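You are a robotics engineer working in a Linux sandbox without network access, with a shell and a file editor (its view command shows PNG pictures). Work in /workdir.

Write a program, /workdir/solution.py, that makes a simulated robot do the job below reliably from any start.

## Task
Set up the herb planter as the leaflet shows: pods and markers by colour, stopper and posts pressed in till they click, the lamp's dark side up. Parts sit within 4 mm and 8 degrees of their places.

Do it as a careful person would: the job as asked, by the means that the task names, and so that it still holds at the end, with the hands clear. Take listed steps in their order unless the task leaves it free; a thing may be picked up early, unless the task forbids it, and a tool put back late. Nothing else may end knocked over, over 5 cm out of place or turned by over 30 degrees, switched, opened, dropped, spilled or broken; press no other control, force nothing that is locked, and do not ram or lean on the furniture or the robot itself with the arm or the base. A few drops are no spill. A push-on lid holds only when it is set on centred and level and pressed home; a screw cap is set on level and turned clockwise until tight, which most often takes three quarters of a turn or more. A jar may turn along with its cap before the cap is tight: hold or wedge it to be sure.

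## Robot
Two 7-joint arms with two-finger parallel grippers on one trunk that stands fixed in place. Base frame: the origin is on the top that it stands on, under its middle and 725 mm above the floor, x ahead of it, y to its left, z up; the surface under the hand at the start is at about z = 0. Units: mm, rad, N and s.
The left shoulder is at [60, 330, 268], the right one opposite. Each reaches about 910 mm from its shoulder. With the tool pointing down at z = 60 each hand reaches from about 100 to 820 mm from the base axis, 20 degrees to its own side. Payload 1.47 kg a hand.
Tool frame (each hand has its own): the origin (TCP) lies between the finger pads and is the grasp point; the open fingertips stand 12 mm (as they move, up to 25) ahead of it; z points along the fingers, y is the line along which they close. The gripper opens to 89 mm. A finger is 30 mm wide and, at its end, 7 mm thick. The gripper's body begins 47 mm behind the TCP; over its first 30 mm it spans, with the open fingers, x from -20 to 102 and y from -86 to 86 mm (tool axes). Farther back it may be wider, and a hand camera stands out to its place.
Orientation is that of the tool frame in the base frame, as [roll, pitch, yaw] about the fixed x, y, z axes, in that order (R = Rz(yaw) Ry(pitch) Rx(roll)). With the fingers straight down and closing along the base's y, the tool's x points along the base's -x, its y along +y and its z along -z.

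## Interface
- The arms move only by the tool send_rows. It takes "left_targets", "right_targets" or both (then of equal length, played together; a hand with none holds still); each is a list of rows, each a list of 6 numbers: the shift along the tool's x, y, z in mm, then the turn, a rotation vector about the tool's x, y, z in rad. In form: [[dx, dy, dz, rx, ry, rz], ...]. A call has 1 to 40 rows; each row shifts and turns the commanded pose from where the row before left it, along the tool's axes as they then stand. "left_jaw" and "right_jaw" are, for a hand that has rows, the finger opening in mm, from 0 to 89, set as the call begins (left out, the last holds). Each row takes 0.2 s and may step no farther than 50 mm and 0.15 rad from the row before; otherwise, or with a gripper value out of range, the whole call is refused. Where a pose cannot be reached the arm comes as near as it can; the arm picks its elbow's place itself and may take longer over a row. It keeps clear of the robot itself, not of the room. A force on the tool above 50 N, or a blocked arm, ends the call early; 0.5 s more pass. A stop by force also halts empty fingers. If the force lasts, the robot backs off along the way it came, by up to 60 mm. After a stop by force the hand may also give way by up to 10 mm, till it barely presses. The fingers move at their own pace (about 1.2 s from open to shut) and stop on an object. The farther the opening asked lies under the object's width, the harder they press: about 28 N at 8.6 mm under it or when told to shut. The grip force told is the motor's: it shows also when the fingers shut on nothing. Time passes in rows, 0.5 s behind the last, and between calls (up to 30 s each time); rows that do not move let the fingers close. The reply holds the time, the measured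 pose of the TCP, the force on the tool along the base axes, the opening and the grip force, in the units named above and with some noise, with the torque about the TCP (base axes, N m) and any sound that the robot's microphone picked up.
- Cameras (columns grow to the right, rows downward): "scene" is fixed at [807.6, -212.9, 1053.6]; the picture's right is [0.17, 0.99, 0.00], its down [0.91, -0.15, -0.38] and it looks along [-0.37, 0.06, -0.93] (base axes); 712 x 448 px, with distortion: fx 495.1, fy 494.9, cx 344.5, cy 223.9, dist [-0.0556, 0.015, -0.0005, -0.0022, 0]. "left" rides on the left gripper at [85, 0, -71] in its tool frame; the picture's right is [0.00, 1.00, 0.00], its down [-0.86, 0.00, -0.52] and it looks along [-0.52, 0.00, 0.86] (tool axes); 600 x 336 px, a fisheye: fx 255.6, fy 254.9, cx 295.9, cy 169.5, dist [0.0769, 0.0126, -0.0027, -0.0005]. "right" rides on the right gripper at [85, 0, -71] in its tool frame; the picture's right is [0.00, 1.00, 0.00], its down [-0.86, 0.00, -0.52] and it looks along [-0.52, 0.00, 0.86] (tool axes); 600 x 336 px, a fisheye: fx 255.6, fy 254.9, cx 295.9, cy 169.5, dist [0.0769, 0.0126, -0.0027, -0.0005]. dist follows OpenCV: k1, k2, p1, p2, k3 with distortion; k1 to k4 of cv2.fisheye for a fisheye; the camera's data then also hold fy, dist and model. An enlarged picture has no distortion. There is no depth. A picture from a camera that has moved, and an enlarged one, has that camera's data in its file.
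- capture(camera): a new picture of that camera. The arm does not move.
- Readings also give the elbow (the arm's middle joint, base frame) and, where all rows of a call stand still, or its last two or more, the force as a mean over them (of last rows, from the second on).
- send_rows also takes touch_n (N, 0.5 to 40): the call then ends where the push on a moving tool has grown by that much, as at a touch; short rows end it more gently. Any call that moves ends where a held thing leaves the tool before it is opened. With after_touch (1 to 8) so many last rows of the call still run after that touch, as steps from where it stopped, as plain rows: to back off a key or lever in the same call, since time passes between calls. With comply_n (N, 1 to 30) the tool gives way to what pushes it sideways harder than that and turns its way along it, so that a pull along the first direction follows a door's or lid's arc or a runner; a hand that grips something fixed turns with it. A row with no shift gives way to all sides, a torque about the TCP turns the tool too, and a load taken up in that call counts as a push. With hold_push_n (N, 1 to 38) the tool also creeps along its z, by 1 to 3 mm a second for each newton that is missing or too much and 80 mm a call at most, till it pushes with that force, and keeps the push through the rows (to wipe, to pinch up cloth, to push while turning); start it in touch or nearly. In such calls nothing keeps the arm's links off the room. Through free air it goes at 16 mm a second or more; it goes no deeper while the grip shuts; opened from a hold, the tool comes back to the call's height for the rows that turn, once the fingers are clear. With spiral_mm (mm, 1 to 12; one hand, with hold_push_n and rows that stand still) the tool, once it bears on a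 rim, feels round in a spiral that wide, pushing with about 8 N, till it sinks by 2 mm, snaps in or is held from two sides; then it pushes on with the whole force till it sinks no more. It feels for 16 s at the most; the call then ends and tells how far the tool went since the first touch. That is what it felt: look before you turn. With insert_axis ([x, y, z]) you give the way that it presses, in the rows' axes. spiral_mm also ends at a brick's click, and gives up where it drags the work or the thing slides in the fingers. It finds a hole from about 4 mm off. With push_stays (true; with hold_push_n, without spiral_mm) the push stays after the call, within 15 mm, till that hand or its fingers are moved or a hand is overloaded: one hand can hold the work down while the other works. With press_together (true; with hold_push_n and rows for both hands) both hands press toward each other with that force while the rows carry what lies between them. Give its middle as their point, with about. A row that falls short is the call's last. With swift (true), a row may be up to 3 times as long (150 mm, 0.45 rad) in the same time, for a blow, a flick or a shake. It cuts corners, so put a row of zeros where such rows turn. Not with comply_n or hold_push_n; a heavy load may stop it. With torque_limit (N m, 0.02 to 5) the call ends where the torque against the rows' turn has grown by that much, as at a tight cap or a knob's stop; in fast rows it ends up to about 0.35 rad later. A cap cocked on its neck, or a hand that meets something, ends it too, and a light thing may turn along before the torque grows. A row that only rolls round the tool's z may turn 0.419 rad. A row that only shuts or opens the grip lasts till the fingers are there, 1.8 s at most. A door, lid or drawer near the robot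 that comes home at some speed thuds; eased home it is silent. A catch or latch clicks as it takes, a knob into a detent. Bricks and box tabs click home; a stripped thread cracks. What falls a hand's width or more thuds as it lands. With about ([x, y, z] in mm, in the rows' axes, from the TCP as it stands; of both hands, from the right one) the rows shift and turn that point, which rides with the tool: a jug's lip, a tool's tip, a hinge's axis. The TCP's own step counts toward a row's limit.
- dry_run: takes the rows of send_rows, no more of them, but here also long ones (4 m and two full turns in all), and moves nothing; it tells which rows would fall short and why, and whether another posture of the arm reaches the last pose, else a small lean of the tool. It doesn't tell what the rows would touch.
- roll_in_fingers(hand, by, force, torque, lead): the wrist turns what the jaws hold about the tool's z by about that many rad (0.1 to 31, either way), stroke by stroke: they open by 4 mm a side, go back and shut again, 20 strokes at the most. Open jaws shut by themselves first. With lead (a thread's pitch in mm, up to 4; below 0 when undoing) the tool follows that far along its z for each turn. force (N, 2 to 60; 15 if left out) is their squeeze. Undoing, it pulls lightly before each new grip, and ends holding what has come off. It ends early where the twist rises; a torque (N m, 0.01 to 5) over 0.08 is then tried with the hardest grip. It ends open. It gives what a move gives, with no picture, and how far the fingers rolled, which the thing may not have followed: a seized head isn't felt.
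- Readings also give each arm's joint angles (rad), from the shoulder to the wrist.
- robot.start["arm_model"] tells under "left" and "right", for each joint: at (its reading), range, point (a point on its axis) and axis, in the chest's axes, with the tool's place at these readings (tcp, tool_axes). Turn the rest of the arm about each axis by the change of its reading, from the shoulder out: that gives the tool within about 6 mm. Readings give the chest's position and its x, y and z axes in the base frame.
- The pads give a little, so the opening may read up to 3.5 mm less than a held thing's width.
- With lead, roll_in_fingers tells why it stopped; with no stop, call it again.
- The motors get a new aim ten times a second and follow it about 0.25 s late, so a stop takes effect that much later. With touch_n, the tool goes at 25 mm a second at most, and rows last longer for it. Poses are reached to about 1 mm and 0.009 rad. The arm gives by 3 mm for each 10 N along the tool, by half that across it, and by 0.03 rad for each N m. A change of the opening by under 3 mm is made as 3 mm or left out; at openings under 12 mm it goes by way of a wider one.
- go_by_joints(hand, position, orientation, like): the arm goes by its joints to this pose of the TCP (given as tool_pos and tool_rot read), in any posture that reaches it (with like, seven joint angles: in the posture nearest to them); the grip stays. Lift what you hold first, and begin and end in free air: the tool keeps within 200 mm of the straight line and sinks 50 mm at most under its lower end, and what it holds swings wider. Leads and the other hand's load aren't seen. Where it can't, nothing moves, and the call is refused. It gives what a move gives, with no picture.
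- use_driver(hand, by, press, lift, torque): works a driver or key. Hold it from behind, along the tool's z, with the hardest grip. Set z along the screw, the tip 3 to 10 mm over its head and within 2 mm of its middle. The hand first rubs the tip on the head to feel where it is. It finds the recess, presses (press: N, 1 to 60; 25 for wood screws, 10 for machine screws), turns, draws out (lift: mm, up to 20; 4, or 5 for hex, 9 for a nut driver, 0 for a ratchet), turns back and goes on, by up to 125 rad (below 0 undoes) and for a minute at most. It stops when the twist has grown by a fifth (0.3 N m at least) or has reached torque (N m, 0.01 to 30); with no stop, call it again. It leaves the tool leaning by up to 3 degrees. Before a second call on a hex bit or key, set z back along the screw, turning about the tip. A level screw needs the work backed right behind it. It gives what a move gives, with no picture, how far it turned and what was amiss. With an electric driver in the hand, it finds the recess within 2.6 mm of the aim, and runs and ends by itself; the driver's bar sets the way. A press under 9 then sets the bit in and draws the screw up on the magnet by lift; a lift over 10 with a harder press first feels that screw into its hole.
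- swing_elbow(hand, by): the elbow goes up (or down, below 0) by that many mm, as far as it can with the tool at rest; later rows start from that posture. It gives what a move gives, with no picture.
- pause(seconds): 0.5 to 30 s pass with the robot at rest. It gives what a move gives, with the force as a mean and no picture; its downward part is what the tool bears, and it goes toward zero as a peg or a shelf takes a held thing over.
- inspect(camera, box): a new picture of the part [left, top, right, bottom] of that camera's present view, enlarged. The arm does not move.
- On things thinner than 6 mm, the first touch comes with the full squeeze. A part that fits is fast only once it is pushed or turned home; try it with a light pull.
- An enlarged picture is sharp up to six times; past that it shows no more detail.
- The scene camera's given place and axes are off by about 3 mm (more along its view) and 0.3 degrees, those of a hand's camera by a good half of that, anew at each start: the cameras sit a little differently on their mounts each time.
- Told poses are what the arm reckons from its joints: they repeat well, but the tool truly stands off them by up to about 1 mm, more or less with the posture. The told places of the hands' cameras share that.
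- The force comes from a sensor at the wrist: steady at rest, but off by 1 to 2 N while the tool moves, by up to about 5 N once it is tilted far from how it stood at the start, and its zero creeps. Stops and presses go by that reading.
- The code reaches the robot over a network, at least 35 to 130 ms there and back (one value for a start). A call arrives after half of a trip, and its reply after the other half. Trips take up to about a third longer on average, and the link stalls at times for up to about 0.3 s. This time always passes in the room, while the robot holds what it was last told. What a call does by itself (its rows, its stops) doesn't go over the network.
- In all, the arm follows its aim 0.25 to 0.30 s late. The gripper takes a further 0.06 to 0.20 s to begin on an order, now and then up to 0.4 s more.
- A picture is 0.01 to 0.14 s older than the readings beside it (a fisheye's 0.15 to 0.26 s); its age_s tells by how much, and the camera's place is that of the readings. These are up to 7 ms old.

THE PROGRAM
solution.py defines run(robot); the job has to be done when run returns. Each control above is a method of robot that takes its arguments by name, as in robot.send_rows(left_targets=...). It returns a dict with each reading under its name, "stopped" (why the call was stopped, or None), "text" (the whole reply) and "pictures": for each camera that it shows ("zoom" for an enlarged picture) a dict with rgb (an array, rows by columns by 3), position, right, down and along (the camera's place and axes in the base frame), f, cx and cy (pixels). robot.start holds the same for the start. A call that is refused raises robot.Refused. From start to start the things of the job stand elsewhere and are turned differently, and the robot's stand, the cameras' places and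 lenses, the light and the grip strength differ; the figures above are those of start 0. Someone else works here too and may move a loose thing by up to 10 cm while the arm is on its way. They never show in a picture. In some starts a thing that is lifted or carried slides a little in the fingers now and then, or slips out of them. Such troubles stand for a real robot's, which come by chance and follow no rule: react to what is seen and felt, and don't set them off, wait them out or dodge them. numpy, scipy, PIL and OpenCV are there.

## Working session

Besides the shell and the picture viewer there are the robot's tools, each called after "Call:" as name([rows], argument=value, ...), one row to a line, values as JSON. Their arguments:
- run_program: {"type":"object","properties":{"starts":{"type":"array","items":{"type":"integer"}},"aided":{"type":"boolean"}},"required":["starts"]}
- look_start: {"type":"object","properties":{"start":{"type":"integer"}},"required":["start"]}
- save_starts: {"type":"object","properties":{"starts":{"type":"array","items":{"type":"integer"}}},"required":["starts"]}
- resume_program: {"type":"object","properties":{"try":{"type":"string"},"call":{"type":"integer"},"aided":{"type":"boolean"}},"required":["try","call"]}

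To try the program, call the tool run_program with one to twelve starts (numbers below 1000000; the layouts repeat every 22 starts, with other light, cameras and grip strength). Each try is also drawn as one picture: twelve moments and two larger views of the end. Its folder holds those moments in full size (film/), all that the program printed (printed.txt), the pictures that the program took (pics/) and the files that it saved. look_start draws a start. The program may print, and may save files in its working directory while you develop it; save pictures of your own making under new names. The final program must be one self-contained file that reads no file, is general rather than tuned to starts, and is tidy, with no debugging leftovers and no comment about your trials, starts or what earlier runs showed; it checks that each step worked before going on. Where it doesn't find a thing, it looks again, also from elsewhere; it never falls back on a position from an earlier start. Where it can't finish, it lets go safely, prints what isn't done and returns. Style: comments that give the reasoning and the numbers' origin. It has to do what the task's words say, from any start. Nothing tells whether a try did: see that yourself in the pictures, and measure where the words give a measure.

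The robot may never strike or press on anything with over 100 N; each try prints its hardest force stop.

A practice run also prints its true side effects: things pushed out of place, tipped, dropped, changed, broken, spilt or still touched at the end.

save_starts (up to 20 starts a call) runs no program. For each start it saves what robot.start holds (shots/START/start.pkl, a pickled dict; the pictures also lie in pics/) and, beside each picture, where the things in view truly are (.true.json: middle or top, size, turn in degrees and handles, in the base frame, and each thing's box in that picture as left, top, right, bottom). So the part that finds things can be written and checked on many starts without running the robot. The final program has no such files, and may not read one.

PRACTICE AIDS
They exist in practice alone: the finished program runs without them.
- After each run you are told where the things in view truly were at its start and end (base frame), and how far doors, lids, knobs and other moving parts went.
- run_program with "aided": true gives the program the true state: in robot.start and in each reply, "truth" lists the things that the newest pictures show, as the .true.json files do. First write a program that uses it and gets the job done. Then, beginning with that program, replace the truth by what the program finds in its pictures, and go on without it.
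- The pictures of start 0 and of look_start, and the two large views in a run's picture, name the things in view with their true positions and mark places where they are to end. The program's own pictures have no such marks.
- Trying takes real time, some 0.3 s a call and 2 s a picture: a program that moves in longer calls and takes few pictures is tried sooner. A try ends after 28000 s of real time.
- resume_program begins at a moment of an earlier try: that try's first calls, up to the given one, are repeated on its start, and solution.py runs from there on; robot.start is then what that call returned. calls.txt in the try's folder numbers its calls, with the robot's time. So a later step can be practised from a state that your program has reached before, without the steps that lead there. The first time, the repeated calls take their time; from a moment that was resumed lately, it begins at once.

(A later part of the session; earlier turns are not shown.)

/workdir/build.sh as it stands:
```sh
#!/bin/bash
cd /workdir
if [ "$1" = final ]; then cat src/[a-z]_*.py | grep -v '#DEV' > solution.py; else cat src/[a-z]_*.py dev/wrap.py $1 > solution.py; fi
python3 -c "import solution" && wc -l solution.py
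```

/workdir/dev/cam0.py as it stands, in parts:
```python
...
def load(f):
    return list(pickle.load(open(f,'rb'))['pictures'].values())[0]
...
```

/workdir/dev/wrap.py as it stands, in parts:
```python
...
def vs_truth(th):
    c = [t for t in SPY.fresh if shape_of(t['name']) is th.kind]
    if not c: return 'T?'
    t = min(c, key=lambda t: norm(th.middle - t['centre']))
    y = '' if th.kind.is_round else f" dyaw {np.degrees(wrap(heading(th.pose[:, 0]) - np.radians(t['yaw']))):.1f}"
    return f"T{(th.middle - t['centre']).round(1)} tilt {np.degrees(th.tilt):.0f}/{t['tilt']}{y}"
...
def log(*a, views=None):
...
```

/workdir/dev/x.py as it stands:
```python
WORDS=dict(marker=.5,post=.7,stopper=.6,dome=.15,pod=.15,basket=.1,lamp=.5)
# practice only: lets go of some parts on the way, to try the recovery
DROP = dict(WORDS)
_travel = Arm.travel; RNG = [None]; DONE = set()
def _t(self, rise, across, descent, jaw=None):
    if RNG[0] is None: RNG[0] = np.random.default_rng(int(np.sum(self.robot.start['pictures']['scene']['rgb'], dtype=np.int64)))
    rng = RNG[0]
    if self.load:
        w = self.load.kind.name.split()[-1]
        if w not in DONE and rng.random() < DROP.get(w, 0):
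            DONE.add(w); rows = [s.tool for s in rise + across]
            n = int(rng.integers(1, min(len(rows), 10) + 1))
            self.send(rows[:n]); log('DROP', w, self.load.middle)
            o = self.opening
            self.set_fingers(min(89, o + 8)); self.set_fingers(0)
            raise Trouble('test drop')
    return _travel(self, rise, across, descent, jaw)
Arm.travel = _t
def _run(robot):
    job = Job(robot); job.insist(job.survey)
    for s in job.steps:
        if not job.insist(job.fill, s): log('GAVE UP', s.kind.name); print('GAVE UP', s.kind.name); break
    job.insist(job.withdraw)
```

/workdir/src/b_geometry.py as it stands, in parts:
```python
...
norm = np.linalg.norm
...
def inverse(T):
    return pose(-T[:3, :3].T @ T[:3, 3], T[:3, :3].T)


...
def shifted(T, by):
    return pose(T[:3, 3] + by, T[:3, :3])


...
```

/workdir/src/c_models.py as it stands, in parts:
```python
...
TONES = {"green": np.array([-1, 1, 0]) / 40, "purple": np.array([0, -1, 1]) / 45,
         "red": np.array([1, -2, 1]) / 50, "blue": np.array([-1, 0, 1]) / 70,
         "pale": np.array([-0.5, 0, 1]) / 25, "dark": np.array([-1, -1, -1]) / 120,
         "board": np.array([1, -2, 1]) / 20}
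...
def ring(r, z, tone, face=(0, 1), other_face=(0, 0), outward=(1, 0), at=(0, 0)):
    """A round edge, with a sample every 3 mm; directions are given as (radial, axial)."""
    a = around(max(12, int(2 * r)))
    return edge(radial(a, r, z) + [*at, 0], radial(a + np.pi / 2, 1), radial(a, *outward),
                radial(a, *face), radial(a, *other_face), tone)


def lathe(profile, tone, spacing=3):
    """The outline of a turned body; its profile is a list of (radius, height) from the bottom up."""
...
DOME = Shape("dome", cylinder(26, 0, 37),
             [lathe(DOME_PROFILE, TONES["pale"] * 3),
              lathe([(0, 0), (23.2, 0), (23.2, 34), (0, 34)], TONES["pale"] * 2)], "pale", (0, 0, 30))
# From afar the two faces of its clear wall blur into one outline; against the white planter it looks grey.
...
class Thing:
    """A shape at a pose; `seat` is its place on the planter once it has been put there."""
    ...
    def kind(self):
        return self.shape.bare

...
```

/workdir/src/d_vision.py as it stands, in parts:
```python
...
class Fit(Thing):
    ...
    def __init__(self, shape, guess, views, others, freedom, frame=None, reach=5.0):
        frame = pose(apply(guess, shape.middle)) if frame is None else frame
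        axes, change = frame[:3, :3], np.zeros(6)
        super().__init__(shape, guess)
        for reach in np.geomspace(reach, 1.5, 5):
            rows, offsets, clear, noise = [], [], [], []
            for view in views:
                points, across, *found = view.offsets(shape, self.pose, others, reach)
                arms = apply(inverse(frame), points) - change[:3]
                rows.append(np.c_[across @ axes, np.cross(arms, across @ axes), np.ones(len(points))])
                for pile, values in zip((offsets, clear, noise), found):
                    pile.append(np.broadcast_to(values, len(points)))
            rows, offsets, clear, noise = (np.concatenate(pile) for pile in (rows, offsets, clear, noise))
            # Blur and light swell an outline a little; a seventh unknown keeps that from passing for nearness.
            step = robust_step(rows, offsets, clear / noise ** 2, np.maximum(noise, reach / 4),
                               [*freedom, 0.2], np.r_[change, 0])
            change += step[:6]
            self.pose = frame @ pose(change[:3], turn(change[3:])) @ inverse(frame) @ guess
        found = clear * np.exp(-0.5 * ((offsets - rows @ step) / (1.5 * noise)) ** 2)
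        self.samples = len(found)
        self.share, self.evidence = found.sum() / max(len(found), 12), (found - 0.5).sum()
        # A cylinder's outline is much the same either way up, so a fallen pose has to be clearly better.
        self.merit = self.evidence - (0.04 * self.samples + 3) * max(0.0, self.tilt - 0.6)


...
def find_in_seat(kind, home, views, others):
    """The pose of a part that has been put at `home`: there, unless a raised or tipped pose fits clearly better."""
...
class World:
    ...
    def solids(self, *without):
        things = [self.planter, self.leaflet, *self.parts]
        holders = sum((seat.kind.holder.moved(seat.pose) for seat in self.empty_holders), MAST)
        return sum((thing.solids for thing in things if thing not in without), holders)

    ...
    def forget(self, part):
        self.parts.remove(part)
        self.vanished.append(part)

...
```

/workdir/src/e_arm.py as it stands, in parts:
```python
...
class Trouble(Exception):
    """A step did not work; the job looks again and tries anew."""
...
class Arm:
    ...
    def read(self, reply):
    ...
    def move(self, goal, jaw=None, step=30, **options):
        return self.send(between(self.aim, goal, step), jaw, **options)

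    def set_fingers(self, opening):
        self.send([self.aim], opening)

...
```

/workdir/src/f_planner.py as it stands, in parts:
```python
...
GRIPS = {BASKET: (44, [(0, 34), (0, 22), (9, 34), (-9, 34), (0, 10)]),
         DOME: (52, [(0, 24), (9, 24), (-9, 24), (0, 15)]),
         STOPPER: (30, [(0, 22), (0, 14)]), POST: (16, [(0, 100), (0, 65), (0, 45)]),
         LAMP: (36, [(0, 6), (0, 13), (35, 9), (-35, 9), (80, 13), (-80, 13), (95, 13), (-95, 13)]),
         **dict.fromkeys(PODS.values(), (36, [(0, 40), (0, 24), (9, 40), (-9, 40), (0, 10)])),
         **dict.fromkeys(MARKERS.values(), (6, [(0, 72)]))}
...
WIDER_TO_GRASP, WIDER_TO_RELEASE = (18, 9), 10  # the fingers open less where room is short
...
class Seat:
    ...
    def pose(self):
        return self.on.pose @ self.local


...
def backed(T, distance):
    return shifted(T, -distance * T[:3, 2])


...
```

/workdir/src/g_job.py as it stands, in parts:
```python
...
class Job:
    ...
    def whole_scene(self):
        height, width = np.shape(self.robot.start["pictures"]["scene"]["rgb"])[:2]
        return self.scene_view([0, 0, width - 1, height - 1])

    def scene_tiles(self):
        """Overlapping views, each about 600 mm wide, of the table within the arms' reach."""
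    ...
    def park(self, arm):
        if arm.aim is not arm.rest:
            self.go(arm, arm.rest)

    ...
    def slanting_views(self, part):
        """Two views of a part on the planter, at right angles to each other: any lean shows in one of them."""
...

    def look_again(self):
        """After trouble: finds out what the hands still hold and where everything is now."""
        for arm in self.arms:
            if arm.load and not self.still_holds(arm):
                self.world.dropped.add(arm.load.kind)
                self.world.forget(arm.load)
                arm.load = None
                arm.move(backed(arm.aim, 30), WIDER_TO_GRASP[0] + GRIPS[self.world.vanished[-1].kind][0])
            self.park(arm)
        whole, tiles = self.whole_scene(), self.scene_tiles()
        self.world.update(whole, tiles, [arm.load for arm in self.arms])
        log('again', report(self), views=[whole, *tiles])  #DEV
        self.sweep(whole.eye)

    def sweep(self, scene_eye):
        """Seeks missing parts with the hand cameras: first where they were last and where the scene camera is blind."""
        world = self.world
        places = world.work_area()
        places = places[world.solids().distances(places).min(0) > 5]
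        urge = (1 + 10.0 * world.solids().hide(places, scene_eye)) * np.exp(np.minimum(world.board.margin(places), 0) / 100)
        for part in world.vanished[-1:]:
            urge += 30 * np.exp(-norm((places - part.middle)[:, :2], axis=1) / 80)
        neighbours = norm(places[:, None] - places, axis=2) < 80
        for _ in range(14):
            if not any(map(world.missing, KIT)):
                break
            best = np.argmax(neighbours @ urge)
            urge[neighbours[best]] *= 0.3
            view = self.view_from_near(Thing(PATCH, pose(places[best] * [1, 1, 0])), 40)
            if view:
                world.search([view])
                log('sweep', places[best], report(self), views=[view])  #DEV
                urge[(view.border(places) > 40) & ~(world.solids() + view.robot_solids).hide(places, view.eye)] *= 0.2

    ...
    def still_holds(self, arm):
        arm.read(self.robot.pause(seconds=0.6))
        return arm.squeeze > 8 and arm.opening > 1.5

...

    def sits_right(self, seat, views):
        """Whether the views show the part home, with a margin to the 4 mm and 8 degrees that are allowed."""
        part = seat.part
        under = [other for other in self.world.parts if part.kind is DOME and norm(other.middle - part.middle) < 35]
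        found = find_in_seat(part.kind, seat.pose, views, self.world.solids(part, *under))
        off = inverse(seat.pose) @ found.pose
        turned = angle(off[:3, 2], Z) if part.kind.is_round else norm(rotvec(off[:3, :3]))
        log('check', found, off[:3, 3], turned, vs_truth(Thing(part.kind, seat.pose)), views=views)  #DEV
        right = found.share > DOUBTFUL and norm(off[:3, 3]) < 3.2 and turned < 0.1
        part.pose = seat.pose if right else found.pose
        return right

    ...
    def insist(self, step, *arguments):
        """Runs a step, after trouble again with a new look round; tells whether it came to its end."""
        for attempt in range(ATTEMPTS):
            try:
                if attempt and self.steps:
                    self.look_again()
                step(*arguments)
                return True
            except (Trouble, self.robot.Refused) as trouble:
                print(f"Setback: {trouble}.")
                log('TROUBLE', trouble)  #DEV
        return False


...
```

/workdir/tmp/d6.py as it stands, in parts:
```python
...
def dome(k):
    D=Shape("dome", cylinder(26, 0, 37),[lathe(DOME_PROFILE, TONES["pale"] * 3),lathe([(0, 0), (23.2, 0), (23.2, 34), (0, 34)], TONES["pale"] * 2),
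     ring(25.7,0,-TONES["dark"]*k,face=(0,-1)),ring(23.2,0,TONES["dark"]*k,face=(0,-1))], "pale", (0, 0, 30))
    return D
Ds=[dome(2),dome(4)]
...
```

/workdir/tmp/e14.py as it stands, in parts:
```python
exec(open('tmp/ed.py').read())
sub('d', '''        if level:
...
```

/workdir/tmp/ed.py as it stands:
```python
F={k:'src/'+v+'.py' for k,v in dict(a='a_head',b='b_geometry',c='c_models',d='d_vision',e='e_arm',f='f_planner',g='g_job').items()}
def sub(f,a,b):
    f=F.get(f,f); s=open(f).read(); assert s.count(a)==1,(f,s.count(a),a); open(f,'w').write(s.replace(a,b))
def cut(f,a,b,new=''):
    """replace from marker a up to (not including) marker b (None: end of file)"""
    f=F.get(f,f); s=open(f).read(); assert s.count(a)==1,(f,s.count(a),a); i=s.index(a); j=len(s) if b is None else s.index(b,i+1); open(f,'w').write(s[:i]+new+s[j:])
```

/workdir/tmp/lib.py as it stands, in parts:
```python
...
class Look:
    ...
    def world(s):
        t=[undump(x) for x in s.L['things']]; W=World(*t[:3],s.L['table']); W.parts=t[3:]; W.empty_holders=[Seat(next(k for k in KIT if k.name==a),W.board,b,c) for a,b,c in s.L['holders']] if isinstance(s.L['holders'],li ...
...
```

```bash
cd /workdir && cat > tmp/e1.py <<'E'
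exec(open('tmp/ed.py').read())
sub('c','''              lathe([(0, 0), (23.2, 0), (23.2, 34), (0, 34)], TONES["pale"] * 2)], "pale", (0, 0, 30))''',
'''              lathe([(0, 0), (23.2, 0), (23.2, 34), (0, 34)], TONES["pale"] * 2),
              ring(25.7, 0, -TONES["dark"] * 2.5, face=(0, -1)),  # its bright rim tells when it is upside down
              ring(23.2, 0, TONES["dark"] * 2.5, face=(0, -1))], "pale", (0, 0, 30))''')
sub('d','(0.04 * self.samples + 3) * max(0.0, self.tilt - 0.6)','min(11, 3 + 0.04 * self.samples) * max(0.0, self.tilt - 0.6)')
cut('g','''    def look_again(self):''','''        whole, tiles = self.whole_scene(), self.scene_tiles()''','''    def look_again(self):
        """After trouble: finds out what the hands still hold and where everything is now."""
        for arm in self.arms:
            if arm.load and not self.still_holds(arm):
                self.note_loss(arm)
        for arm in self.arms:
            self.park(arm)
''')
sub('g','''    def sweep(self, scene_eye):''','''    def note_loss(self, arm):
        """A part that has left the fingers may be anywhere; if it was over its seat, it may well have fallen in."""
        world, part, arm.load = self.world, arm.load, None
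        world.dropped.add(part.kind)
        world.forget(part)
        arm.move(backed(arm.aim, 30), GRIPS[part.kind][0] + WIDER_TO_RELEASE)
        seat = next(seat for seat in self.steps if not seat.part)
        if norm((part.middle - seat.pose[:3, 3])[:2]) < 25:
            fallen = Thing(part.kind, seat.pose)
            world.parts.append(fallen)
            found = self.find_in(seat, fallen, self.slanting_views(fallen))
            log('fallen', found, vs_truth(found))  #DEV
            if found.share > 0.6:  # the edges round an empty seat can account for up to half of a part's
                fallen.seat, seat.part = seat, fallen
            else:
                world.parts.remove(fallen)

    def sweep(self, scene_eye):''')
cut('g','''    def sits_right(self, seat, views):''','''        off = inverse(seat.pose) @ found.pose''','''    def find_in(self, seat, part, views):
        under = [other for other in self.world.parts if part.kind is DOME and norm(other.middle - part.middle) < 35]
        return find_in_seat(part.kind, seat.pose, views, self.world.solids(part, *under))

    def sits_right(self, seat, views):
        """Whether the views show the part home, with a margin to the 4 mm and 8 degrees that are allowed."""
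        part = seat.part
        found = self.find_in(seat, part, views)
''')
sub('g','''            except (Trouble, self.robot.Refused) as trouble:
                print(f"Setback: {trouble}.")
''','''            except (Trouble, self.robot.Refused, ValueError) as trouble:  # the last: a view with nothing to fit
                print(f"Setback: {trouble}.")
                if isinstance(trouble, ValueError): import traceback; log('CRASH', traceback.format_exc())  #DEV
''')
E
python3 tmp/e1.py
cat > dev/drop2.py <<'E'
# practice only: lets go of parts right over their seats
DONE=set(); _ins=Job.insert; RNG=[None]
def _i(self,arm,seat,end):
    if RNG[0] is None: RNG[0] = np.random.default_rng(int(np.sum(self.robot.start['pictures']['scene']['rgb'], dtype=np.int64)))
    w=arm.load.kind.name.split()[-1]
    if w not in DONE and seat.on is self.world.planter and RNG[0].random()<WORDS.get(w,0):
        DONE.add(w); arm.move(shifted(arm.aim,np.r_[RNG[0].normal(0,2,2),-RNG[0].uniform(0,15)])); log('DROP',w,arm.load.middle)
        arm.set_fingers(min(89,arm.opening+8)); arm.move(shifted(arm.aim,60*Z)); arm.set_fingers(0)
        raise Trouble('test drop')
    return _ins(self,arm,seat,end)
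Job.insert=_i
E
(echo "WORDS=dict(basket=.3,pod=.3,dome=.3,marker=.3,stopper=.6,post=.4,lamp=.6)"; cat dev/drop2.py) > dev/x.py; ./build.sh dev/x.py; cat dev/wrap.py | head -80
```

```text
2042 solution.py


# ---- development wrapper
import pickle, time, traceback, os
np.set_printoptions(precision=2, suppress=True, linewidth=200)
class Spy:
    def __init__(s, robot):
        s.r, s.start, s.n, s.t = robot, robot.start, 0, 0.0; s.Refused = robot.Refused
        s.truth = list(robot.start.get('truth') or []); s.f = open('calls.log', 'w'); s.fresh = []
    def __getattr__(s, name):
        def call(**kw):
            r = getattr(s.r, name)(**kw); s.n += 1; s.t = r.get('time_s', s.t)
            for p in (r.get('pictures') or {}).values(): p['n'] = s.n
            k = {a: (len(b) if 'targets' in a else np.round(b, 2).tolist() if isinstance(b, list) else b) for a, b in kw.items()}
            if name == 'go_by_joints' and np.abs(np.subtract(r[kw['hand'] + '_joint angles'], kw['like'])).max() > .2: log('POSTURE', np.array(kw['like']), np.array(r[kw['hand'] + '_joint angles']))
            odd = [l for l in r['text'].split('\n') if l and not l.startswith(('left_', 'right_', 'chest', 'time_s', 'left joints', 'right joints', 'truth', 'stops so far'))]
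            print(s.n, s.t, name, k, '|'.join(odd)[:600] if name != 'inspect' else '', file=s.f, flush=True)
            odd = [l for l in odd if 'by as much as was asked' not in l]
            if name in ('send_rows', 'pause', 'go_by_joints') and odd and VERBOSE(odd): log('   >>', '|'.join(odd)[:400])
            if r.get('truth'): s.update(r['truth'])
            return r
        return call
    def update(s, new):
        s.fresh = new; old = list(s.truth); rest = []
        for t in new:
            c = [o for o in old if o['name'] == t['name'] and norm(np.subtract(o['centre'], t['centre'])) < 2.5]
            if c: old.remove(c[0])
            else: rest.append(t)
        for t in rest:
            c = sorted([o for o in old if o['name'] == t['name']], key=lambda o: norm(np.subtract(o['centre'], t['centre'])))
            if c:
                s.truth.remove(c[0])
                if CUR[0] is None or shape_of(t['name']).name != CUR[0]: log('   TRUTH MOVED', t['name'], c[0]['centre'], '->', t['centre'], t['tilt'])
            s.truth.append(t)
CUR = [None]
def VERBOSE(odd): return True
def shape_of(n):
    w = n.split()
    if 'pod' in w: return PODS[w[0]]
    if 'marker' in w: return MARKERS[w[0]]
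    return dict(planter=PLANTER, basket=BASKET, dome=DOME, lamp=LAMP, stopper=STOPPER, post=POST)[w[-1]]
def vs_truth(th):
    c = [t for t in SPY.fresh if shape_of(t['name']) is th.kind]
    if not c: return 'T?'
    t = min(c, key=lambda t: norm(th.middle - t['centre']))
    y = '' if th.kind.is_round else f" dyaw {np.degrees(wrap(heading(th.pose[:, 0]) - np.radians(t['yaw']))):.1f}"
    return f"T{(th.middle - t['centre']).round(1)} tilt {np.degrees(th.tilt):.0f}/{t['tilt']}{y}"
def report(job):
    out = []; left = list(job.world.parts)
    for t in SPY.truth:
        if t['name'] == 'herb planter': continue
        p = min([p for p in left if p.kind is shape_of(t['name'])], key=lambda p: norm(p.middle - t['centre']), default=None)
        if p is None or norm(p.middle - t['centre']) > 25: out.append(f"MISSED {t['name']} {t['centre']}"); continue
        left.remove(p); e = norm(p.middle - t['centre'])
        if e > 4 or abs(np.degrees(p.tilt) - t['tilt']) > 5: out.append(f"{p.kind.name} e{e:.0f} tilt {np.degrees(p.tilt):.0f}/{t['tilt']}")
    return '; '.join(out + [f"{p.kind.name} {p.middle.round()} t{p.tilt:.1f}" for p in left if SPY.truth or p.tilt > .02] + [f'missing {k.name}' for k in KIT if job.world.missing(k)])
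def dump(t): return (t.shape.name, t.shape is not t.kind, t.pose)
def log(*a, views=None):
    if a[0] == '=====': CUR[0] = a[1]
    f = lambda x: f's{x.share:.2f}/{x.samples}' if isinstance(x, Fit) else f'{x:.2f}' if isinstance(x, float) else str(x)
    print(f'{SPY.n} {SPY.t:.0f}s', ' '.join(' '.join(map(f, a)).split()), file=LOG, flush=True)
    if views:
        W = JOB[0].world
        pickle.dump(dict(tag=a[0], views=[(v.n, v.camera, vars(v.robot_solids)) for v in views], fits=[dump(x) for x in a if isinstance(x, Thing)],
            things=[dump(t) for t in [W.planter, W.board, W.leaflet] + W.parts], table=W.table_outline, holders=[(h.kind.name, h.local, h.depth) for h in W.empty_holders], truth=SPY.fresh,
            arms=[(x.side, x.tool, x.load_pose if x.load else None, x.joints, x.opening) for x in JOB[0].arms]), LOOKS); LOOKS.flush()
_vi = View.__init__
def _v(self, picture, *a): _vi(self, picture, *a); self.n = picture.get('n', 0)
View.__init__ = _v
_ji = Job.__init__; JOB = [None]
def _j(self, *a): JOB[0] = self; _ji(self, *a)
Job.__init__ = _j
_run = run
def run(robot):
    global SPY, LOG, LOOKS
    SPY = Spy(robot); LOG = open('log.txt', 'w'); LOOKS = open('looks.pkl', 'wb'); t0 = time.time(); c0 = time.process_time()
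    try: _run(SPY)
    except Exception: log('CRASH', traceback.format_exc())
    log('END real', time.time() - t0, 'cpu', time.process_time() - c0)
```

Call:
run_program(starts=[127,128,129,130], aided=true)

```text
start 127: the program ran to its end; ended at 1898 s after 1706 calls; force stops 1, the hardest at 50 N; side effects: none; picture: runs/024_start127/film.png
truly, at the start (base frame, mm): herb planter middle [530.0, 0.0, 42.0], turned 90.0 degrees; seed basket middle [496.0, -361.0, 27.0], turned -14.0 degrees; green seed pod middle [460.0, -235.0, 36.0], turned 90.0 degrees; seedling dome middle [371.0, -45.0, 31.0], turned -89.0 degrees; green herb marker middle [396.0, 300.0, 52.0], turned 90.0 degrees; seed basket middle [326.0, -307.0, 22.0], turned -104.0 degrees; purple seed pod middle [460.0, 200.0, 36.0], turned 90.0 degrees; seedling dome middle [624.0, 283.0, 31.0], turned -77.0 degrees; purple herb marker middle [520.0, 300.0, 52.0], turned 90.0 degrees; seed basket middle [301.0, -100.0, 22.0], turned 80.0 degrees; red seed pod middle [563.0, -224.0, 36.0], turned 128.0 degrees; seedling dome middle [660.0, 127.0, 28.0], turned -48.0 degrees; red herb marker middle [458.0, 300.0, 52.0], turned 90.0 degrees; grow lamp middle [410.0, 0.0, 59.0], turned 90.0 degrees; filler stopper middle [425.0, 250.0, 22.0], turned 90.0 degrees; lamp post middle [380.0, -180.0, 79.0], turned 90.0 degrees
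truly, at the end (base frame, mm): herb planter middle [531.0, 1.0, 42.0], turned 90.0 degrees; seed basket middle [543.0, -69.0, 62.0], turned 15.0 degrees; green seed pod middle [543.0, -68.0, 68.0], turned 104.0 degrees; seedling dome middle [542.0, 70.0, 91.0], turned -4.0 degrees; green herb marker middle [501.0, -35.0, 80.0], turned 90.0 degrees; seed basket middle [544.0, 1.0, 62.0], turned -73.0 degrees; purple seed pod middle [544.0, 0.0, 68.0], turned 92.0 degrees; seedling dome middle [544.0, -70.0, 91.0], turned -111.0 degrees; purple herb marker middle [500.0, 36.0, 80.0], turned -90.0 degrees; seed basket middle [543.0, 71.0, 62.0], turned -120.0 degrees; red seed pod middle [544.0, 71.0, 68.0], turned 153.0 degrees; seedling dome middle [543.0, 1.0, 91.0], turned -112.0 degrees; red herb marker middle [501.0, 105.0, 80.0], turned 90.0 degrees; grow lamp middle [410.0, 0.0, 59.0], turned 90.0 degrees; filler stopper middle [551.0, -129.0, 82.0], turned -129.0 degrees; lamp post middle [380.0, -180.0, 79.0], turned 90.0 degrees
Setback: test drop.
Setback: the basket is no longer where it was.
Setback: the basket is no longer where it was.
Setback: the basket is no longer where it was.
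Setback: the basket is no longer where it was.
Setback: the basket is no longer where it was.
Setback: the basket is no longer where it was.
Setback: the basket is no longer where it was.
Setback: test drop.
Setback: the dome does not sit right.
Setback: the purple marker did not come up.
Setback: test drop.
Setback: test drop.
Setback: the stopper does not sit right.
Setback: the stopper does not sit right.
Setback: the stopper does not sit right.
Setback: the stopper does not sit right.
Setback: the stopper does not sit right.
Setback: the stopper does not sit right.
Setback: the stopper does not sit right.
Setback: the stopper does not sit right.
Not done: stopper, post, post, lamp.

start 128: the program ran to its end; ended at 471 s after 401 calls; force stops 0; side effects: none; picture: runs/024_start128/film.png
truly, at the start (base frame, mm): herb planter middle [540.0, 235.0, 42.0], turned 178.0 degrees; seed basket middle [832.0, 176.0, 34.0], turned -14.0 degrees; green seed pod middle [772.0, 156.0, 36.0], turned 178.0 degrees; seedling dome middle [479.0, 63.0, 31.0], turned -91.0 degrees; green herb marker middle [235.0, 114.0, 52.0], turned 178.0 degrees; seed basket middle [908.0, 227.0, 22.0], turned -26.0 degrees; purple seed pod middle [355.0, 153.0, 36.0], turned 75.0 degrees; seedling dome middle [217.0, 334.0, 31.0], turned 17.0 degrees; purple herb marker middle [240.0, 238.0, 52.0], turned 178.0 degrees; seed basket middle [567.0, 3.0, 22.0], turned 1.0 degrees; red seed pod middle [760.0, 265.0, 36.0], turned -139.0 degrees; seedling dome middle [533.0, 352.0, 31.0], turned -24.0 degrees; red herb marker middle [237.0, 176.0, 52.0], turned 178.0 degrees; grow lamp middle [535.0, 115.0, 59.0], turned 178.0 degrees; filler stopper middle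 [286.0, 141.0, 22.0], turned 178.0 degrees; lamp post middle [714.0, 78.0, 79.0], turned 178.0 degrees
truly, at the end (base frame, mm): herb planter middle [540.0, 235.0, 42.0], turned 178.0 degrees; seed basket middle [611.0, 244.0, 62.0], turned -30.0 degrees; green seed pod middle [611.0, 244.0, 68.0], turned 164.0 degrees; seedling dome middle [541.0, 247.0, 91.0], turned -7.0 degrees; green herb marker middle [235.0, 114.0, 52.0], turned 178.0 degrees; seed basket middle [541.0, 247.0, 62.0], turned -36.0 degrees; purple seed pod middle [540.0, 246.0, 68.0], turned 145.0 degrees; seedling dome middle [217.0, 334.0, 31.0], turned 17.0 degrees; purple herb marker middle [240.0, 238.0, 52.0], turned 178.0 degrees; seed basket middle [471.0, 249.0, 62.0], turned 131.0 degrees; red seed pod middle [471.0, 248.0, 68.0], turned -153.0 degrees; seedling dome middle [611.0, 245.0, 91.0], turned -58.0 degrees; red herb marker middle [237.0, 176.0, 52.0], turned 178.0 degrees; grow lamp middle [535.0, 115.0, 59.0], turned 178.0 degrees; filler stopper middle [286.0, 141.0, 22.0], turned 178.0 degrees; lamp post middle [714.0, 78.0, 79.0], turned 178.0 degrees
Setback: test drop.
Setback: no view of the dome.
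Setback: no view of the dome.
Setback: no view of the dome.
Setback: no view of the dome.
Setback: no view of the dome.
Setback: no view of the dome.
Setback: no view of the dome.
Setback: no view of the dome.
Setback: no view of the dome.
Not done: dome, green marker, purple marker, red marker, stopper, post, post, lamp.

start 129: the program ran to its end; ended at 1194 s after 946 calls; force stops 0; side effects: none; picture: runs/024_start129/film.png
truly, at the start (base frame, mm): herb planter middle [548.0, -138.0, 42.0], turned 88.0 degrees; seed basket middle [461.0, -528.0, 21.0], turned 174.0 degrees; green seed pod middle [475.0, -386.0, 36.0], turned 9.0 degrees; seedling dome middle [571.0, 67.0, 31.0], turned 88.0 degrees; green herb marker middle [426.0, 167.0, 52.0], turned 88.0 degrees; seed basket middle [393.0, -489.0, 28.0], turned 21.0 degrees; purple seed pod middle [503.0, 51.0, 36.0], turned -179.0 degrees; seedling dome middle [629.0, 149.0, 31.0], turned 88.0 degrees; purple herb marker middle [550.0, 162.0, 52.0], turned 88.0 degrees; seed basket middle [366.0, -211.0, 34.0], turned 176.0 degrees; red seed pod middle [582.0, -379.0, 36.0], turned -69.0 degrees; seedling dome middle [662.0, -29.0, 31.0], turned -71.0 degrees; red herb marker middle [488.0, 165.0, 52.0], turned 88.0 degrees; grow lamp middle [428.0, -133.0, 59.0], turned 88.0 degrees; filler stopper middle [453.0, 116.0, 22.0], turned 88.0 degrees; lamp post middle [391.0, -312.0, 79.0], turned 88.0 degrees
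truly, at the end (base frame, mm): herb planter middle [548.0, -138.0, 42.0], turned 88.0 degrees; seed basket middle [563.0, -69.0, 62.0], turned -27.0 degrees; green seed pod middle [559.0, -209.0, 68.0], turned 37.0 degrees; seedling dome middle [571.0, 67.0, 31.0], turned 88.0 degrees; green herb marker middle [426.0, 167.0, 52.0], turned 88.0 degrees; seed basket middle [561.0, -139.0, 62.0], turned 102.0 degrees; purple seed pod middle [563.0, -140.0, 68.0], turned -132.0 degrees; seedling dome middle [629.0, 150.0, 31.0], turned 88.0 degrees; purple herb marker middle [549.0, 163.0, 52.0], turned 88.0 degrees; seed basket middle [559.0, -209.0, 62.0], turned -167.0 degrees; red seed pod middle [561.0, -75.0, 98.0], turned -45.0 degrees; seedling dome middle [662.0, -29.0, 31.0], turned -71.0 degrees; red herb marker middle [487.0, 165.0, 52.0], turned 88.0 degrees; grow lamp middle [428.0, -133.0, 59.0], turned 88.0 degrees; filler stopper middle [453.0, 116.0, 22.0], turned 88.0 degrees; lamp post middle [391.0, -312.0, 79.0], turned 88.0 degrees
Setback: test drop.
Setback: the red pod is not between the fingers.
Setback: test drop.
Setback: no red pod is to be found.
Setback: no red pod is to be found.
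Setback: no red pod is to be found.
Setback: no red pod is to be found.
Setback: no red pod is to be found.
Setback: no red pod is to be found.
Setback: no red pod is to be found.
Not done: red pod, dome, dome, dome, green marker, purple marker, red marker, stopper, post, post, lamp.

start 130: the program ran to its end; ended at 713 s after 616 calls; force stops 0; side effects: none; picture: runs/024_start130/film.png
truly, at the start (base frame, mm): herb planter middle [529.0, -52.0, 42.0], turned -85.0 degrees; seed basket middle [397.0, -448.0, 22.0], turned 49.0 degrees; green seed pod middle [462.0, -278.0, 36.0], turned 89.0 degrees; seedling dome middle [608.0, 162.0, 31.0], turned -17.0 degrees; green herb marker middle [409.0, 258.0, 52.0], turned 89.0 degrees; seed basket middle [386.0, -346.0, 34.0], turned 89.0 degrees; purple seed pod middle [490.0, 171.0, 36.0], turned 22.0 degrees; seedling dome middle [661.0, 309.0, 25.0], turned -51.0 degrees; purple herb marker middle [533.0, 256.0, 52.0], turned 89.0 degrees; seed basket middle [598.0, -313.0, 34.0], turned 14.0 degrees; red seed pod middle [516.0, -270.0, 36.0], turned -173.0 degrees; seedling dome middle [656.0, -46.0, 31.0], turned -161.0 degrees; red herb marker middle [471.0, 257.0, 52.0], turned 89.0 degrees; grow lamp middle [417.0, -42.0, 59.0], turned 89.0 degrees; filler stopper middle [437.0, 208.0, 22.0], turned 89.0 degrees; lamp post middle [383.0, -221.0, 79.0], turned 89.0 degrees
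truly, at the end (base frame, mm): herb planter middle [529.0, -52.0, 42.0], turned -85.0 degrees; seed basket middle [511.0, 17.0, 62.0], turned 106.0 degrees; green seed pod middle [511.0, 18.0, 68.0], turned 122.0 degrees; seedling dome middle [511.0, 17.0, 91.0], turned -41.0 degrees; green herb marker middle [556.0, -14.0, 80.0], turned 95.0 degrees; seed basket middle [518.0, -52.0, 62.0], turned 106.0 degrees; purple seed pod middle [518.0, -52.0, 68.0], turned -4.0 degrees; seedling dome middle [517.0, -53.0, 91.0], turned -157.0 degrees; purple herb marker middle [689.0, -4.0, 6.0], turned 89.0 degrees; seed basket middle [524.0, -122.0, 62.0], turned 25.0 degrees; red seed pod middle [524.0, -122.0, 68.0], turned -146.0 degrees; seedling dome middle [522.0, -123.0, 91.0], turned -126.0 degrees; red herb marker middle [471.0, 257.0, 52.0], turned 89.0 degrees; grow lamp middle [417.0, -42.0, 59.0], turned 89.0 degrees; filler stopper middle [437.0, 208.0, 22.0], turned 89.0 degrees; lamp post middle [383.0, -221.0, 79.0], turned 89.0 degrees
Setback: the right hand was stopped on its way.
Setback: test drop.
Setback: the purple marker cannot be taken from where it was found.
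Setback: the purple marker cannot be taken from where it was found.
Setback: the purple marker cannot be taken from where it was found.
Setback: the purple marker cannot be taken from where it was found.
Setback: the purple marker cannot be taken from where it was found.
Setback: the purple marker cannot be taken from where it was found.
Setback: the purple marker cannot be taken from where it was found.
Setback: the purple marker cannot be taken from where it was found.
Not done: purple marker, red marker, stopper, post, post, lamp.
```

```bash
cd /workdir; for s in 127 128; do echo "#### $s"; grep -n -E "DROP|TROUBLE|fallen|CRASH|check|TRUTH MOVED|again" runs/024_start$s/log.txt | cut -c1-190 | head -62; done
```

```text
#### 127
1:9 12s TRUTH MOVED seed basket [301.0, -100.0, 22.0] -> [315.0, -99.0, 21.0] 90
2:10 13s TRUTH MOVED seed basket [315.0, -99.0, 21.0] -> [323.0, -99.0, 21.0] 90
15:79 116s DROP basket [544.2 -71.82 106.06]
16:82 120s TROUBLE test drop
18:97 139s fallen s0.76/142 T[-0.3 -0.1 0.7] tilt 1/0
19:110 144s again dome e3 tilt 33/26; basket e1 tilt 103/90; post [385. 199. 79.] t0.0
23:123 166s check s0.81/140 [1.15 0.79 0.87] 0.01 T[-0.4 -1.3 0.4] tilt 0/0
34:160 210s check s0.86/76 [0.87 0.01 0.22] 0.00 T[-0.4 -1.3 0.2] tilt 0/0
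37:166 218s TROUBLE the basket is no longer where it was
38:179 223s again dome e3 tilt 33/26; MISSED seed basket [323.0, -99.0, 21.0]; post [385. 199. 79.] t0.0; basket [548. 71. 94.] t0.3
41:190 244s TROUBLE the basket is no longer where it was
42:203 248s again dome e3 tilt 33/26; MISSED seed basket [323.0, -99.0, 21.0]; post [385. 199. 79.] t0.0; basket [513. 127. 94.] t1.3
45:212 267s TROUBLE the basket is no longer where it was
46:225 272s again dome e3 tilt 33/26; MISSED seed basket [323.0, -99.0, 21.0]; post [385. 199. 79.] t0.0; missing basket
54:264 334s TROUBLE the basket is no longer where it was
55:277 340s again dome e3 tilt 33/26; MISSED seed basket [323.0, -99.0, 21.0]; post [385. 199. 79.] t0.0; missing basket
61:300 375s TROUBLE the basket is no longer where it was
62:313 380s again dome e3 tilt 33/26; MISSED seed basket [323.0, -99.0, 21.0]; post [385. 199. 79.] t0.0; missing basket
67:328 412s TROUBLE the basket is no longer where it was
68:341 417s again dome e3 tilt 33/26; MISSED seed basket [323.0, -99.0, 21.0]; post [385. 199. 79.] t0.0; basket [ 484. -759. 22.] t1.4
71:351 434s TROUBLE the basket is no longer where it was
72:362 439s again dome e3 tilt 33/26; MISSED seed basket [323.0, -99.0, 21.0]; post [385. 199. 79.] t0.0; missing basket
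95:442 548s check s0.69/70 [-0.15 0.41 0.16] 0.01 T[-0.3 -1. 0.5] tilt 0/0
102:460 570s DROP pod [542.41 -69.5 129.08]
103:463 574s TROUBLE test drop
105:478 593s fallen s0.75/66 T[ 0.3 -0.1 0.8] tilt 1/0
106:491 598s again dome e3 tilt 33/26; post [385. 199. 79.] t0.0
110:504 619s check s0.85/67 [1.74 0.27 0.51] 0.01 T[-0.4 -2. 0.6] tilt 0/0
120:530 647s check s0.85/33 [-0.11 -0.43 -0.2 ] 0.01 T[-1.7 -0. 0.5] tilt 0/0
130:559 680s check s0.89/32 [ 0.06 -0.4 -0.06] 0.00 T[-0.2 -1.4 0.3] tilt 0/0
141:596 726s check s0.91/103 [ 0.01 -0.32 -0.54] 0.00 T[-0.6 -0.1 -0.1] tilt 0/0
152:629 775s >> the left tool went since the first touch: [3.8, 1.1, -8.1]|stopped in row 2 (left hand): it sank and bears again, or is held from two sides; the commanded pose is now the mea
154:630 775s TRUTH MOVED purple seed pod [544.0, 0.0, 68.0] -> [541.0, 2.0, 69.0] 2
157:644 795s check s0.89/103 [ 3.04 1.14 -0.3 ] 0.00 T[ 0.9 -3.8 -0.3] tilt 0/0
158:644 795s TROUBLE the dome does not sit right
159:657 801s again post [385. 199. 79.] t0.0
169:686 842s >> the left tool went since the first touch: [0.0, -0.2, 0.1]|stopped in row 2 (left hand): it sank and bears again, or is held from two sides; the commanded pose is now the mea
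170:686 842s TRUTH MOVED purple seed pod [541.0, 2.0, 69.0] -> [544.0, -1.0, 68.0] 0
174:706 864s check s0.87/102 [ 0.35 -0.41 -0.06] 0.00 T[-1.2 -0.8 -0.3] tilt 0/0
186:753 925s check s0.78/102 [-0.64 0.46 -0.26] 0.00 T[ 0.5 0.7 -0.4] tilt 0/0
196:783 961s check s0.87/52 [-0.07 -0.45 0.05] 0.00 T[-1.1 0.4 0.2] tilt 0/0 dyaw -0.2
203:795 975s TROUBLE the purple marker did not come up
204:810 982s again post [385. 199. 79.] t0.0
212:838 1024s DROP marker [500.44 36.14 133.96]
213:841 1028s TROUBLE test drop
215:856 1048s fallen s0.71/101 T[-0.6 -0.9 0.9] tilt 0/0 dyaw 179.4
216:869 1052s again post [385. 199. 79.] t0.0
219:882 1069s check s0.75/100 [0.21 0.22 0.38] 0.01 T[ 0.5 -0.4 0.3] tilt 0/0 dyaw -180.0
229:909 1102s check s0.91/52 [-0.1 -0.49 0.05] 0.00 T[-0.8 0.4 0.3] tilt 0/0 dyaw -0.3
236:924 1121s DROP stopper [ 552.57 -124.97 102.1 ]
237:927 1125s TROUBLE test drop
239:941 1144s fallen s0.64/68 T[ 0.1 -0.1 -6.7] tilt 1/180
241:954 1150s again stopper e10 tilt 0/180; post [385. 199. 79.] t0.0
244:967 1166s check s0.57/67 [-3.27 5.5 0.65] 0.01 T[ 6.3 4.1 -7.8] tilt 0/180
247:984 1190s check s0.58/68 [-2.43 3.97 0.68] 0.01 T[ 4.3 2.7 -7.9] tilt 0/180
248:984 1190s TROUBLE the stopper does not sit right
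249:996 1194s again stopper e8 tilt 0/180; post [385. 199. 79.] t0.0
292:1070 1267s check s0.67/67 [-0.54 3.49 0.9 ] 0.01 T[ 3.6 1.2 -7.7] tilt 0/180
295:1087 1291s check s0.59/67 [0.68 3.18 0.93] 0.01 T[ 3.3 0. -7.7] tilt 0/180
296:1087 1291s TROUBLE the stopper does not sit right
297:1099 1295s again stopper e7 tilt 0/180; post [385. 199. 79.] t0.0
340:1174 1368s check s0.66/67 [0.12 1.71 0.79] 0.01 T[ 2.6 -0. -7.8] tilt 0/180
#### 128
15:76 117s check s0.87/82 [-0.22 0.33 0.02] 0.00 T[-0.3 0.1 0.2] tilt 0/0
28:118 172s check s0.89/74 [ 0.51 -0.26 -0.08] 0.01 T[ 0.8 -1. 0.3] tilt 0/0
46:181 260s check s0.83/71 [-0.57 1.47 -0.16] 0.01 T[-0.2 0.9 0.3] tilt 0/0
56:208 292s check s0.81/37 [-0.08 1. -0.28] 0.01 T[-0.1 1.1 0.1] tilt 0/0
66:235 322s check s0.89/33 [0.28 0.89 0.02] 0.01 T[0.7 1.1 0.2] tilt 0/0
76:256 347s check s0.78/36 [-0.19 1.08 -0.15] 0.01 T[-0.2 1.9 0.2] tilt 0/0
87:291 390s check s0.85/101 [-0.42 -0.6 -0.3 ] 0.01 T[-0.2 -1.1 -0.4] tilt 0/0
94:304 408s DROP dome [540.85 246.96 127.18]
95:307 412s TROUBLE test drop
97:319 428s fallen s0.80/101 T[-0.1 -0.6 -0.4] tilt 0/0
98:329 433s again stopper e0 tilt 19/0; post [334. 99. 79.] t0.0
101:342 452s check s0.89/101 [-0.43 0.53 -0.08] 0.01 T[-1.6 -0.1 -0.8] tilt 0/0
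103:342 452s TROUBLE no view of the dome
104:352 460s again stopper e0 tilt 19/0; post [334. 99. 79.] t0.0
106:352 460s TROUBLE no view of the dome
107:359 460s again stopper e0 tilt 19/0; post [334. 99. 79.] t0.0
109:359 460s TROUBLE no view of the dome
110:366 460s again stopper e0 tilt 19/0; post [334. 99. 79.] t0.0
112:366 460s TROUBLE no view of the dome
113:373 460s again stopper e0 tilt 19/0; post [334. 99. 79.] t0.0
115:373 460s TROUBLE no view of the dome
116:380 460s again stopper e0 tilt 19/0; post [334. 99. 79.] t0.0
118:380 460s TROUBLE no view of the dome
119:387 460s again stopper e0 tilt 19/0; post [334. 99. 79.] t0.0
121:387 460s TROUBLE no view of the dome
122:394 460s again stopper e0 tilt 19/0; post [334. 99. 79.] t0.0
124:394 460s TROUBLE no view of the dome
125:401 460s again stopper e0 tilt 19/0; post [334. 99. 79.] t0.0
127:401 460s TROUBLE no view of the dome
```

```bash
cd /workdir && for s in 129 130; do echo "#### $s"; grep -n -E "DROP|TROUBLE|fallen|CRASH|TRUTH MOVED|again|shove|>>" runs/024_start$s/log.txt | cut -c1-230 | head -22; done; cat runs/024_start130/printed.txt | head -3
```

```text
#### 129
12:72 101s DROP basket [ 558.92 -209.37 107.97]
13:75 105s TROUBLE test drop
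15:90 125s fallen s0.79/141 T[1. 0.3 0.6] tilt 1/0
16:103 130s again post [411. 67. 79.] t0.0
30:152 217s >> the right tool went since the first touch: [-2.9, -2.2, -0.5]
50:194 284s >> the right tool went since the first touch: [-0.9, -0.3, 0.0]
72:232 324s TRUTH MOVED seed basket [556.0, -209.0, 62.0] -> [559.0, -209.0, 62.0] 0
85:260 356s TRUTH MOVED seed basket [559.0, -139.0, 62.0] -> [562.0, -139.0, 62.0] 0
91:273 372s TROUBLE the red pod is not between the fingers
92:285 374s again post [411. 67. 79.] t0.0
99:300 395s DROP pod [567.72 -67.98 119.77]
100:303 399s TROUBLE test drop
102:317 418s fallen s0.10/66 T[ 7. 4.4 -30.1] tilt 0/32
103:330 425s again MISSED red seed pod [556.0, -72.0, 98.0]; post [411. 67. 79.] t0.0; missing red pod
118:408 534s TROUBLE no red pod is to be found
119:420 536s again MISSED red seed pod [560.0, -75.0, 98.0]; post [411. 67. 79.] t0.0; missing red pod
134:498 649s TROUBLE no red pod is to be found
135:510 652s again MISSED red seed pod [560.0, -75.0, 98.0]; post [411. 67. 79.] t0.0; missing red pod
150:588 757s TROUBLE no red pod is to be found
151:600 762s again MISSED red seed pod [560.0, -75.0, 98.0]; post [411. 67. 79.] t0.0; missing red pod
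166:678 868s TROUBLE no red pod is to be found
167:690 871s again MISSED red seed pod [560.0, -75.0, 98.0]; post [411. 67. 79.] t0.0; missing red pod
#### 130
23:101 141s >> the right tool went since the first touch: [-1.9, -1.6, -18.1]|stopped in row 2 (right hand): it sank and bears again, or is held from two sides; the commanded pose is now the measured one
75:233 293s >> the left tool went since the first touch: [2.1, 2.1, -11.6]|stopped in row 2 (left hand): it sank and bears again, or is held from two sides; the commanded pose is now the measured one
95:300 388s >> the right forearm leant on something, up to 85 N|hardest press of base, trunk or arm so far: 81 N|stopped (right hand): the arm was blocked (forearm on something outside); the commanded pose is now the measured one
96:300 388s TROUBLE the right hand was stopped on its way
97:301 389s >> the right forearm leant on something, up to 6 N|hardest press of base, trunk or arm so far: 81 N
98:302 392s >> hardest press of base, trunk or arm so far: 81 N
99:303 393s >> hardest press of base, trunk or arm so far: 81 N
100:313 393s again dome e13 tilt 0/0; post [394. 159. 79.] t0.0
103:314 401s >> hardest press of base, trunk or arm so far: 81 N
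104:315 403s >> hardest press of base, trunk or arm so far: 81 N
105:316 404s >> hardest press of base, trunk or arm so far: 81 N
106:317 406s >> hardest press of base, trunk or arm so far: 81 N
107:318 407s >> hardest press of base, trunk or arm so far: 81 N
110:320 409s >> hardest press of base, trunk or arm so far: 81 N
111:321 410s >> hardest press of base, trunk or arm so far: 81 N
113:323 412s >> hardest press of base, trunk or arm so far: 81 N
114:324 414s >> hardest press of base, trunk or arm so far: 81 N
115:325 415s >> hardest press of base, trunk or arm so far: 81 N
117:327 417s >> hardest press of base, trunk or arm so far: 81 N
119:328 418s >> hardest press of base, trunk or arm so far: 81 N
120:329 421s >> hardest press of base, trunk or arm so far: 81 N
121:330 422s >> hardest press of base, trunk or arm so far: 81 N
Setback: the right hand was stopped on its way.
Setback: test drop.
Setback: the purple marker cannot be taken from where it was found.
```

```bash
cd /workdir && d=runs/024_start130; sed -n 84,102p $d/log.txt | cut -c1-220; sed -n 294,304p $d/calls.log | cut -c1-330; grep -n -E "^ *(299|300|301)\b" $d/calls.txt | cut -c1-300; ls $d $d/film
```

```text
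263 335s measure dome s0.70/423 moved [ 0.02 0.02 -0.24] T[ 0. -0.1 -0.5] tilt 16/16
270 342s last s0.63/141 [-0.09 0.3 -0.09]
271 344s grip 50.40 27.70 [-0.2 -0.2 0.8]
275 351s load s0.86/58 change 0.50 was T[ 0.4 0.4 -0.8] tilt 0/0 now T[-0. 0.5 -0.6] tilt 0/0
276 351s planter s0.99/76 [-0.09 0.14 0.06] T[-0.3 0.2 0.2] tilt 0/0 dyaw -0.2
278 356s down 0.00 -0.42 True [0.1 0. 1.3] T[-0.1 0.3 -0.7] tilt 0/0
280 357s planter s0.99/60 [ 0.24 -0.16 0.08] T[-0. 0.1 0.3] tilt 0/0 dyaw -0.2
294 375s planter s0.97/138 [ 0.2 -0.16 -0.16] T[ 0.2 -0.1 0.1] tilt 0/0 dyaw -0.2
294 375s check s0.79/105 [-0.38 -0.22 -0.44] 0.00 T[ 0.2 -0.1 -0.4] tilt 0/0
294 375s ===== dome
294 375s plan right 0.76 [-123.79 -467.41 35.89] [ 0.14 0.22 -0.97] 70 direct
300 388s >> the right forearm leant on something, up to 85 N|hardest press of base, trunk or arm so far: 81 N|stopped (right hand): the arm was blocked (forearm on something outside); the commanded pose is now the measur
300 388s TROUBLE the right hand was stopped on its way
301 389s >> the right forearm leant on something, up to 6 N|hardest press of base, trunk or arm so far: 81 N
302 392s >> hardest press of base, trunk or arm so far: 81 N
303 393s >> hardest press of base, trunk or arm so far: 81 N
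313 393s again dome e13 tilt 0/0; post [394. 159. 79.] t0.0
313 393s ===== dome
313 393s plan right 0.70 [653.47 -42.64 36.31] [ 0. -0. -1.] 70 direct
294 375.1 inspect {'camera': 'left', 'box': [134, 0, 386, 225]} 
295 377.5 send_rows {'left_targets': 2} 
296 379.9 go_by_joints {'hand': 'left', 'position': [498.8, 434.76, 341.86], 'orientation': [3.11, -0.08, 0.52], 'like': [-0.23, -0.17, -0.01, 1.92, 0.0, 1.3, 0.28]} 
297 382.2 go_by_joints {'hand': 'left', 'position': [380.0, 560.0, 380.0], 'orientation': [3.14, -0.0, 0.3], 'like': [-0.62, -0.27, 0.0, 1.88, 0.0, 1.53, -0.32]} 
298 384.4 send_rows {'right_targets': 1, 'right_jaw': 70.0} 
299 386.6 go_by_joints {'hand': 'right', 'position': [-44.34, -614.62, 210.04], 'orientation': [-3.14, 0.18, -1.61], 'like': [-1.88, -0.41, -0.0, 2.46, -0.05, 1.26, -0.26]} 
300 388.3 go_by_joints {'hand': 'right', 'position': [-134.3, -483.73, 143.33], 'orientation': [3.14, 0.26, -2.14], 'like': [-2.42, -0.46, 0.0, 2.7, -0.07, 1.15, -0.23]} the right forearm leant on something, up to 85 N|hardest press of base, trunk or arm so far: 81 N|stopped (right hand): the arm was blocked (forearm on somethin
301 389.3 send_rows {'right_targets': 2} the right forearm leant on something, up to 6 N|hardest press of base, trunk or arm so far: 81 N
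302 391.5 go_by_joints {'hand': 'right', 'position': [242.02, -649.59, 333.86], 'orientation': [3.14, 0.06, -0.74], 'like': [-1.03, -0.32, -0.01, 2.05, -0.02, 1.47, -0.3]} hardest press of base, trunk or arm so far: 81 N
303 392.8 go_by_joints {'hand': 'right', 'position': [380.0, -560.0, 380.0], 'orientation': [3.14, -0.0, -0.3], 'like': [-0.62, -0.27, 0.0, 1.88, 0.0, 1.53, -0.32]} hardest press of base, trunk or arm so far: 81 N
304 392.8 inspect {'camera': 'scene', 'box': [0, 0, 711, 447]} 
299:299 386.6 s go_by_joints
300:300 388.3 s go_by_joints
301:301 389.3 s send_rows
runs/024_start130:
calls.log
calls.txt
film
film.png
log.txt
looks.pkl
pics
printed.txt
solution.py

runs/024_start130/film:
00_0s.png
01_24s.png
02_58s.png
03_100s.png
04_129s.png
05_168s.png
06_232s.png
07_293s.png
08_361s.png
09_449s.png
10_619s.png
11_713s.png
```

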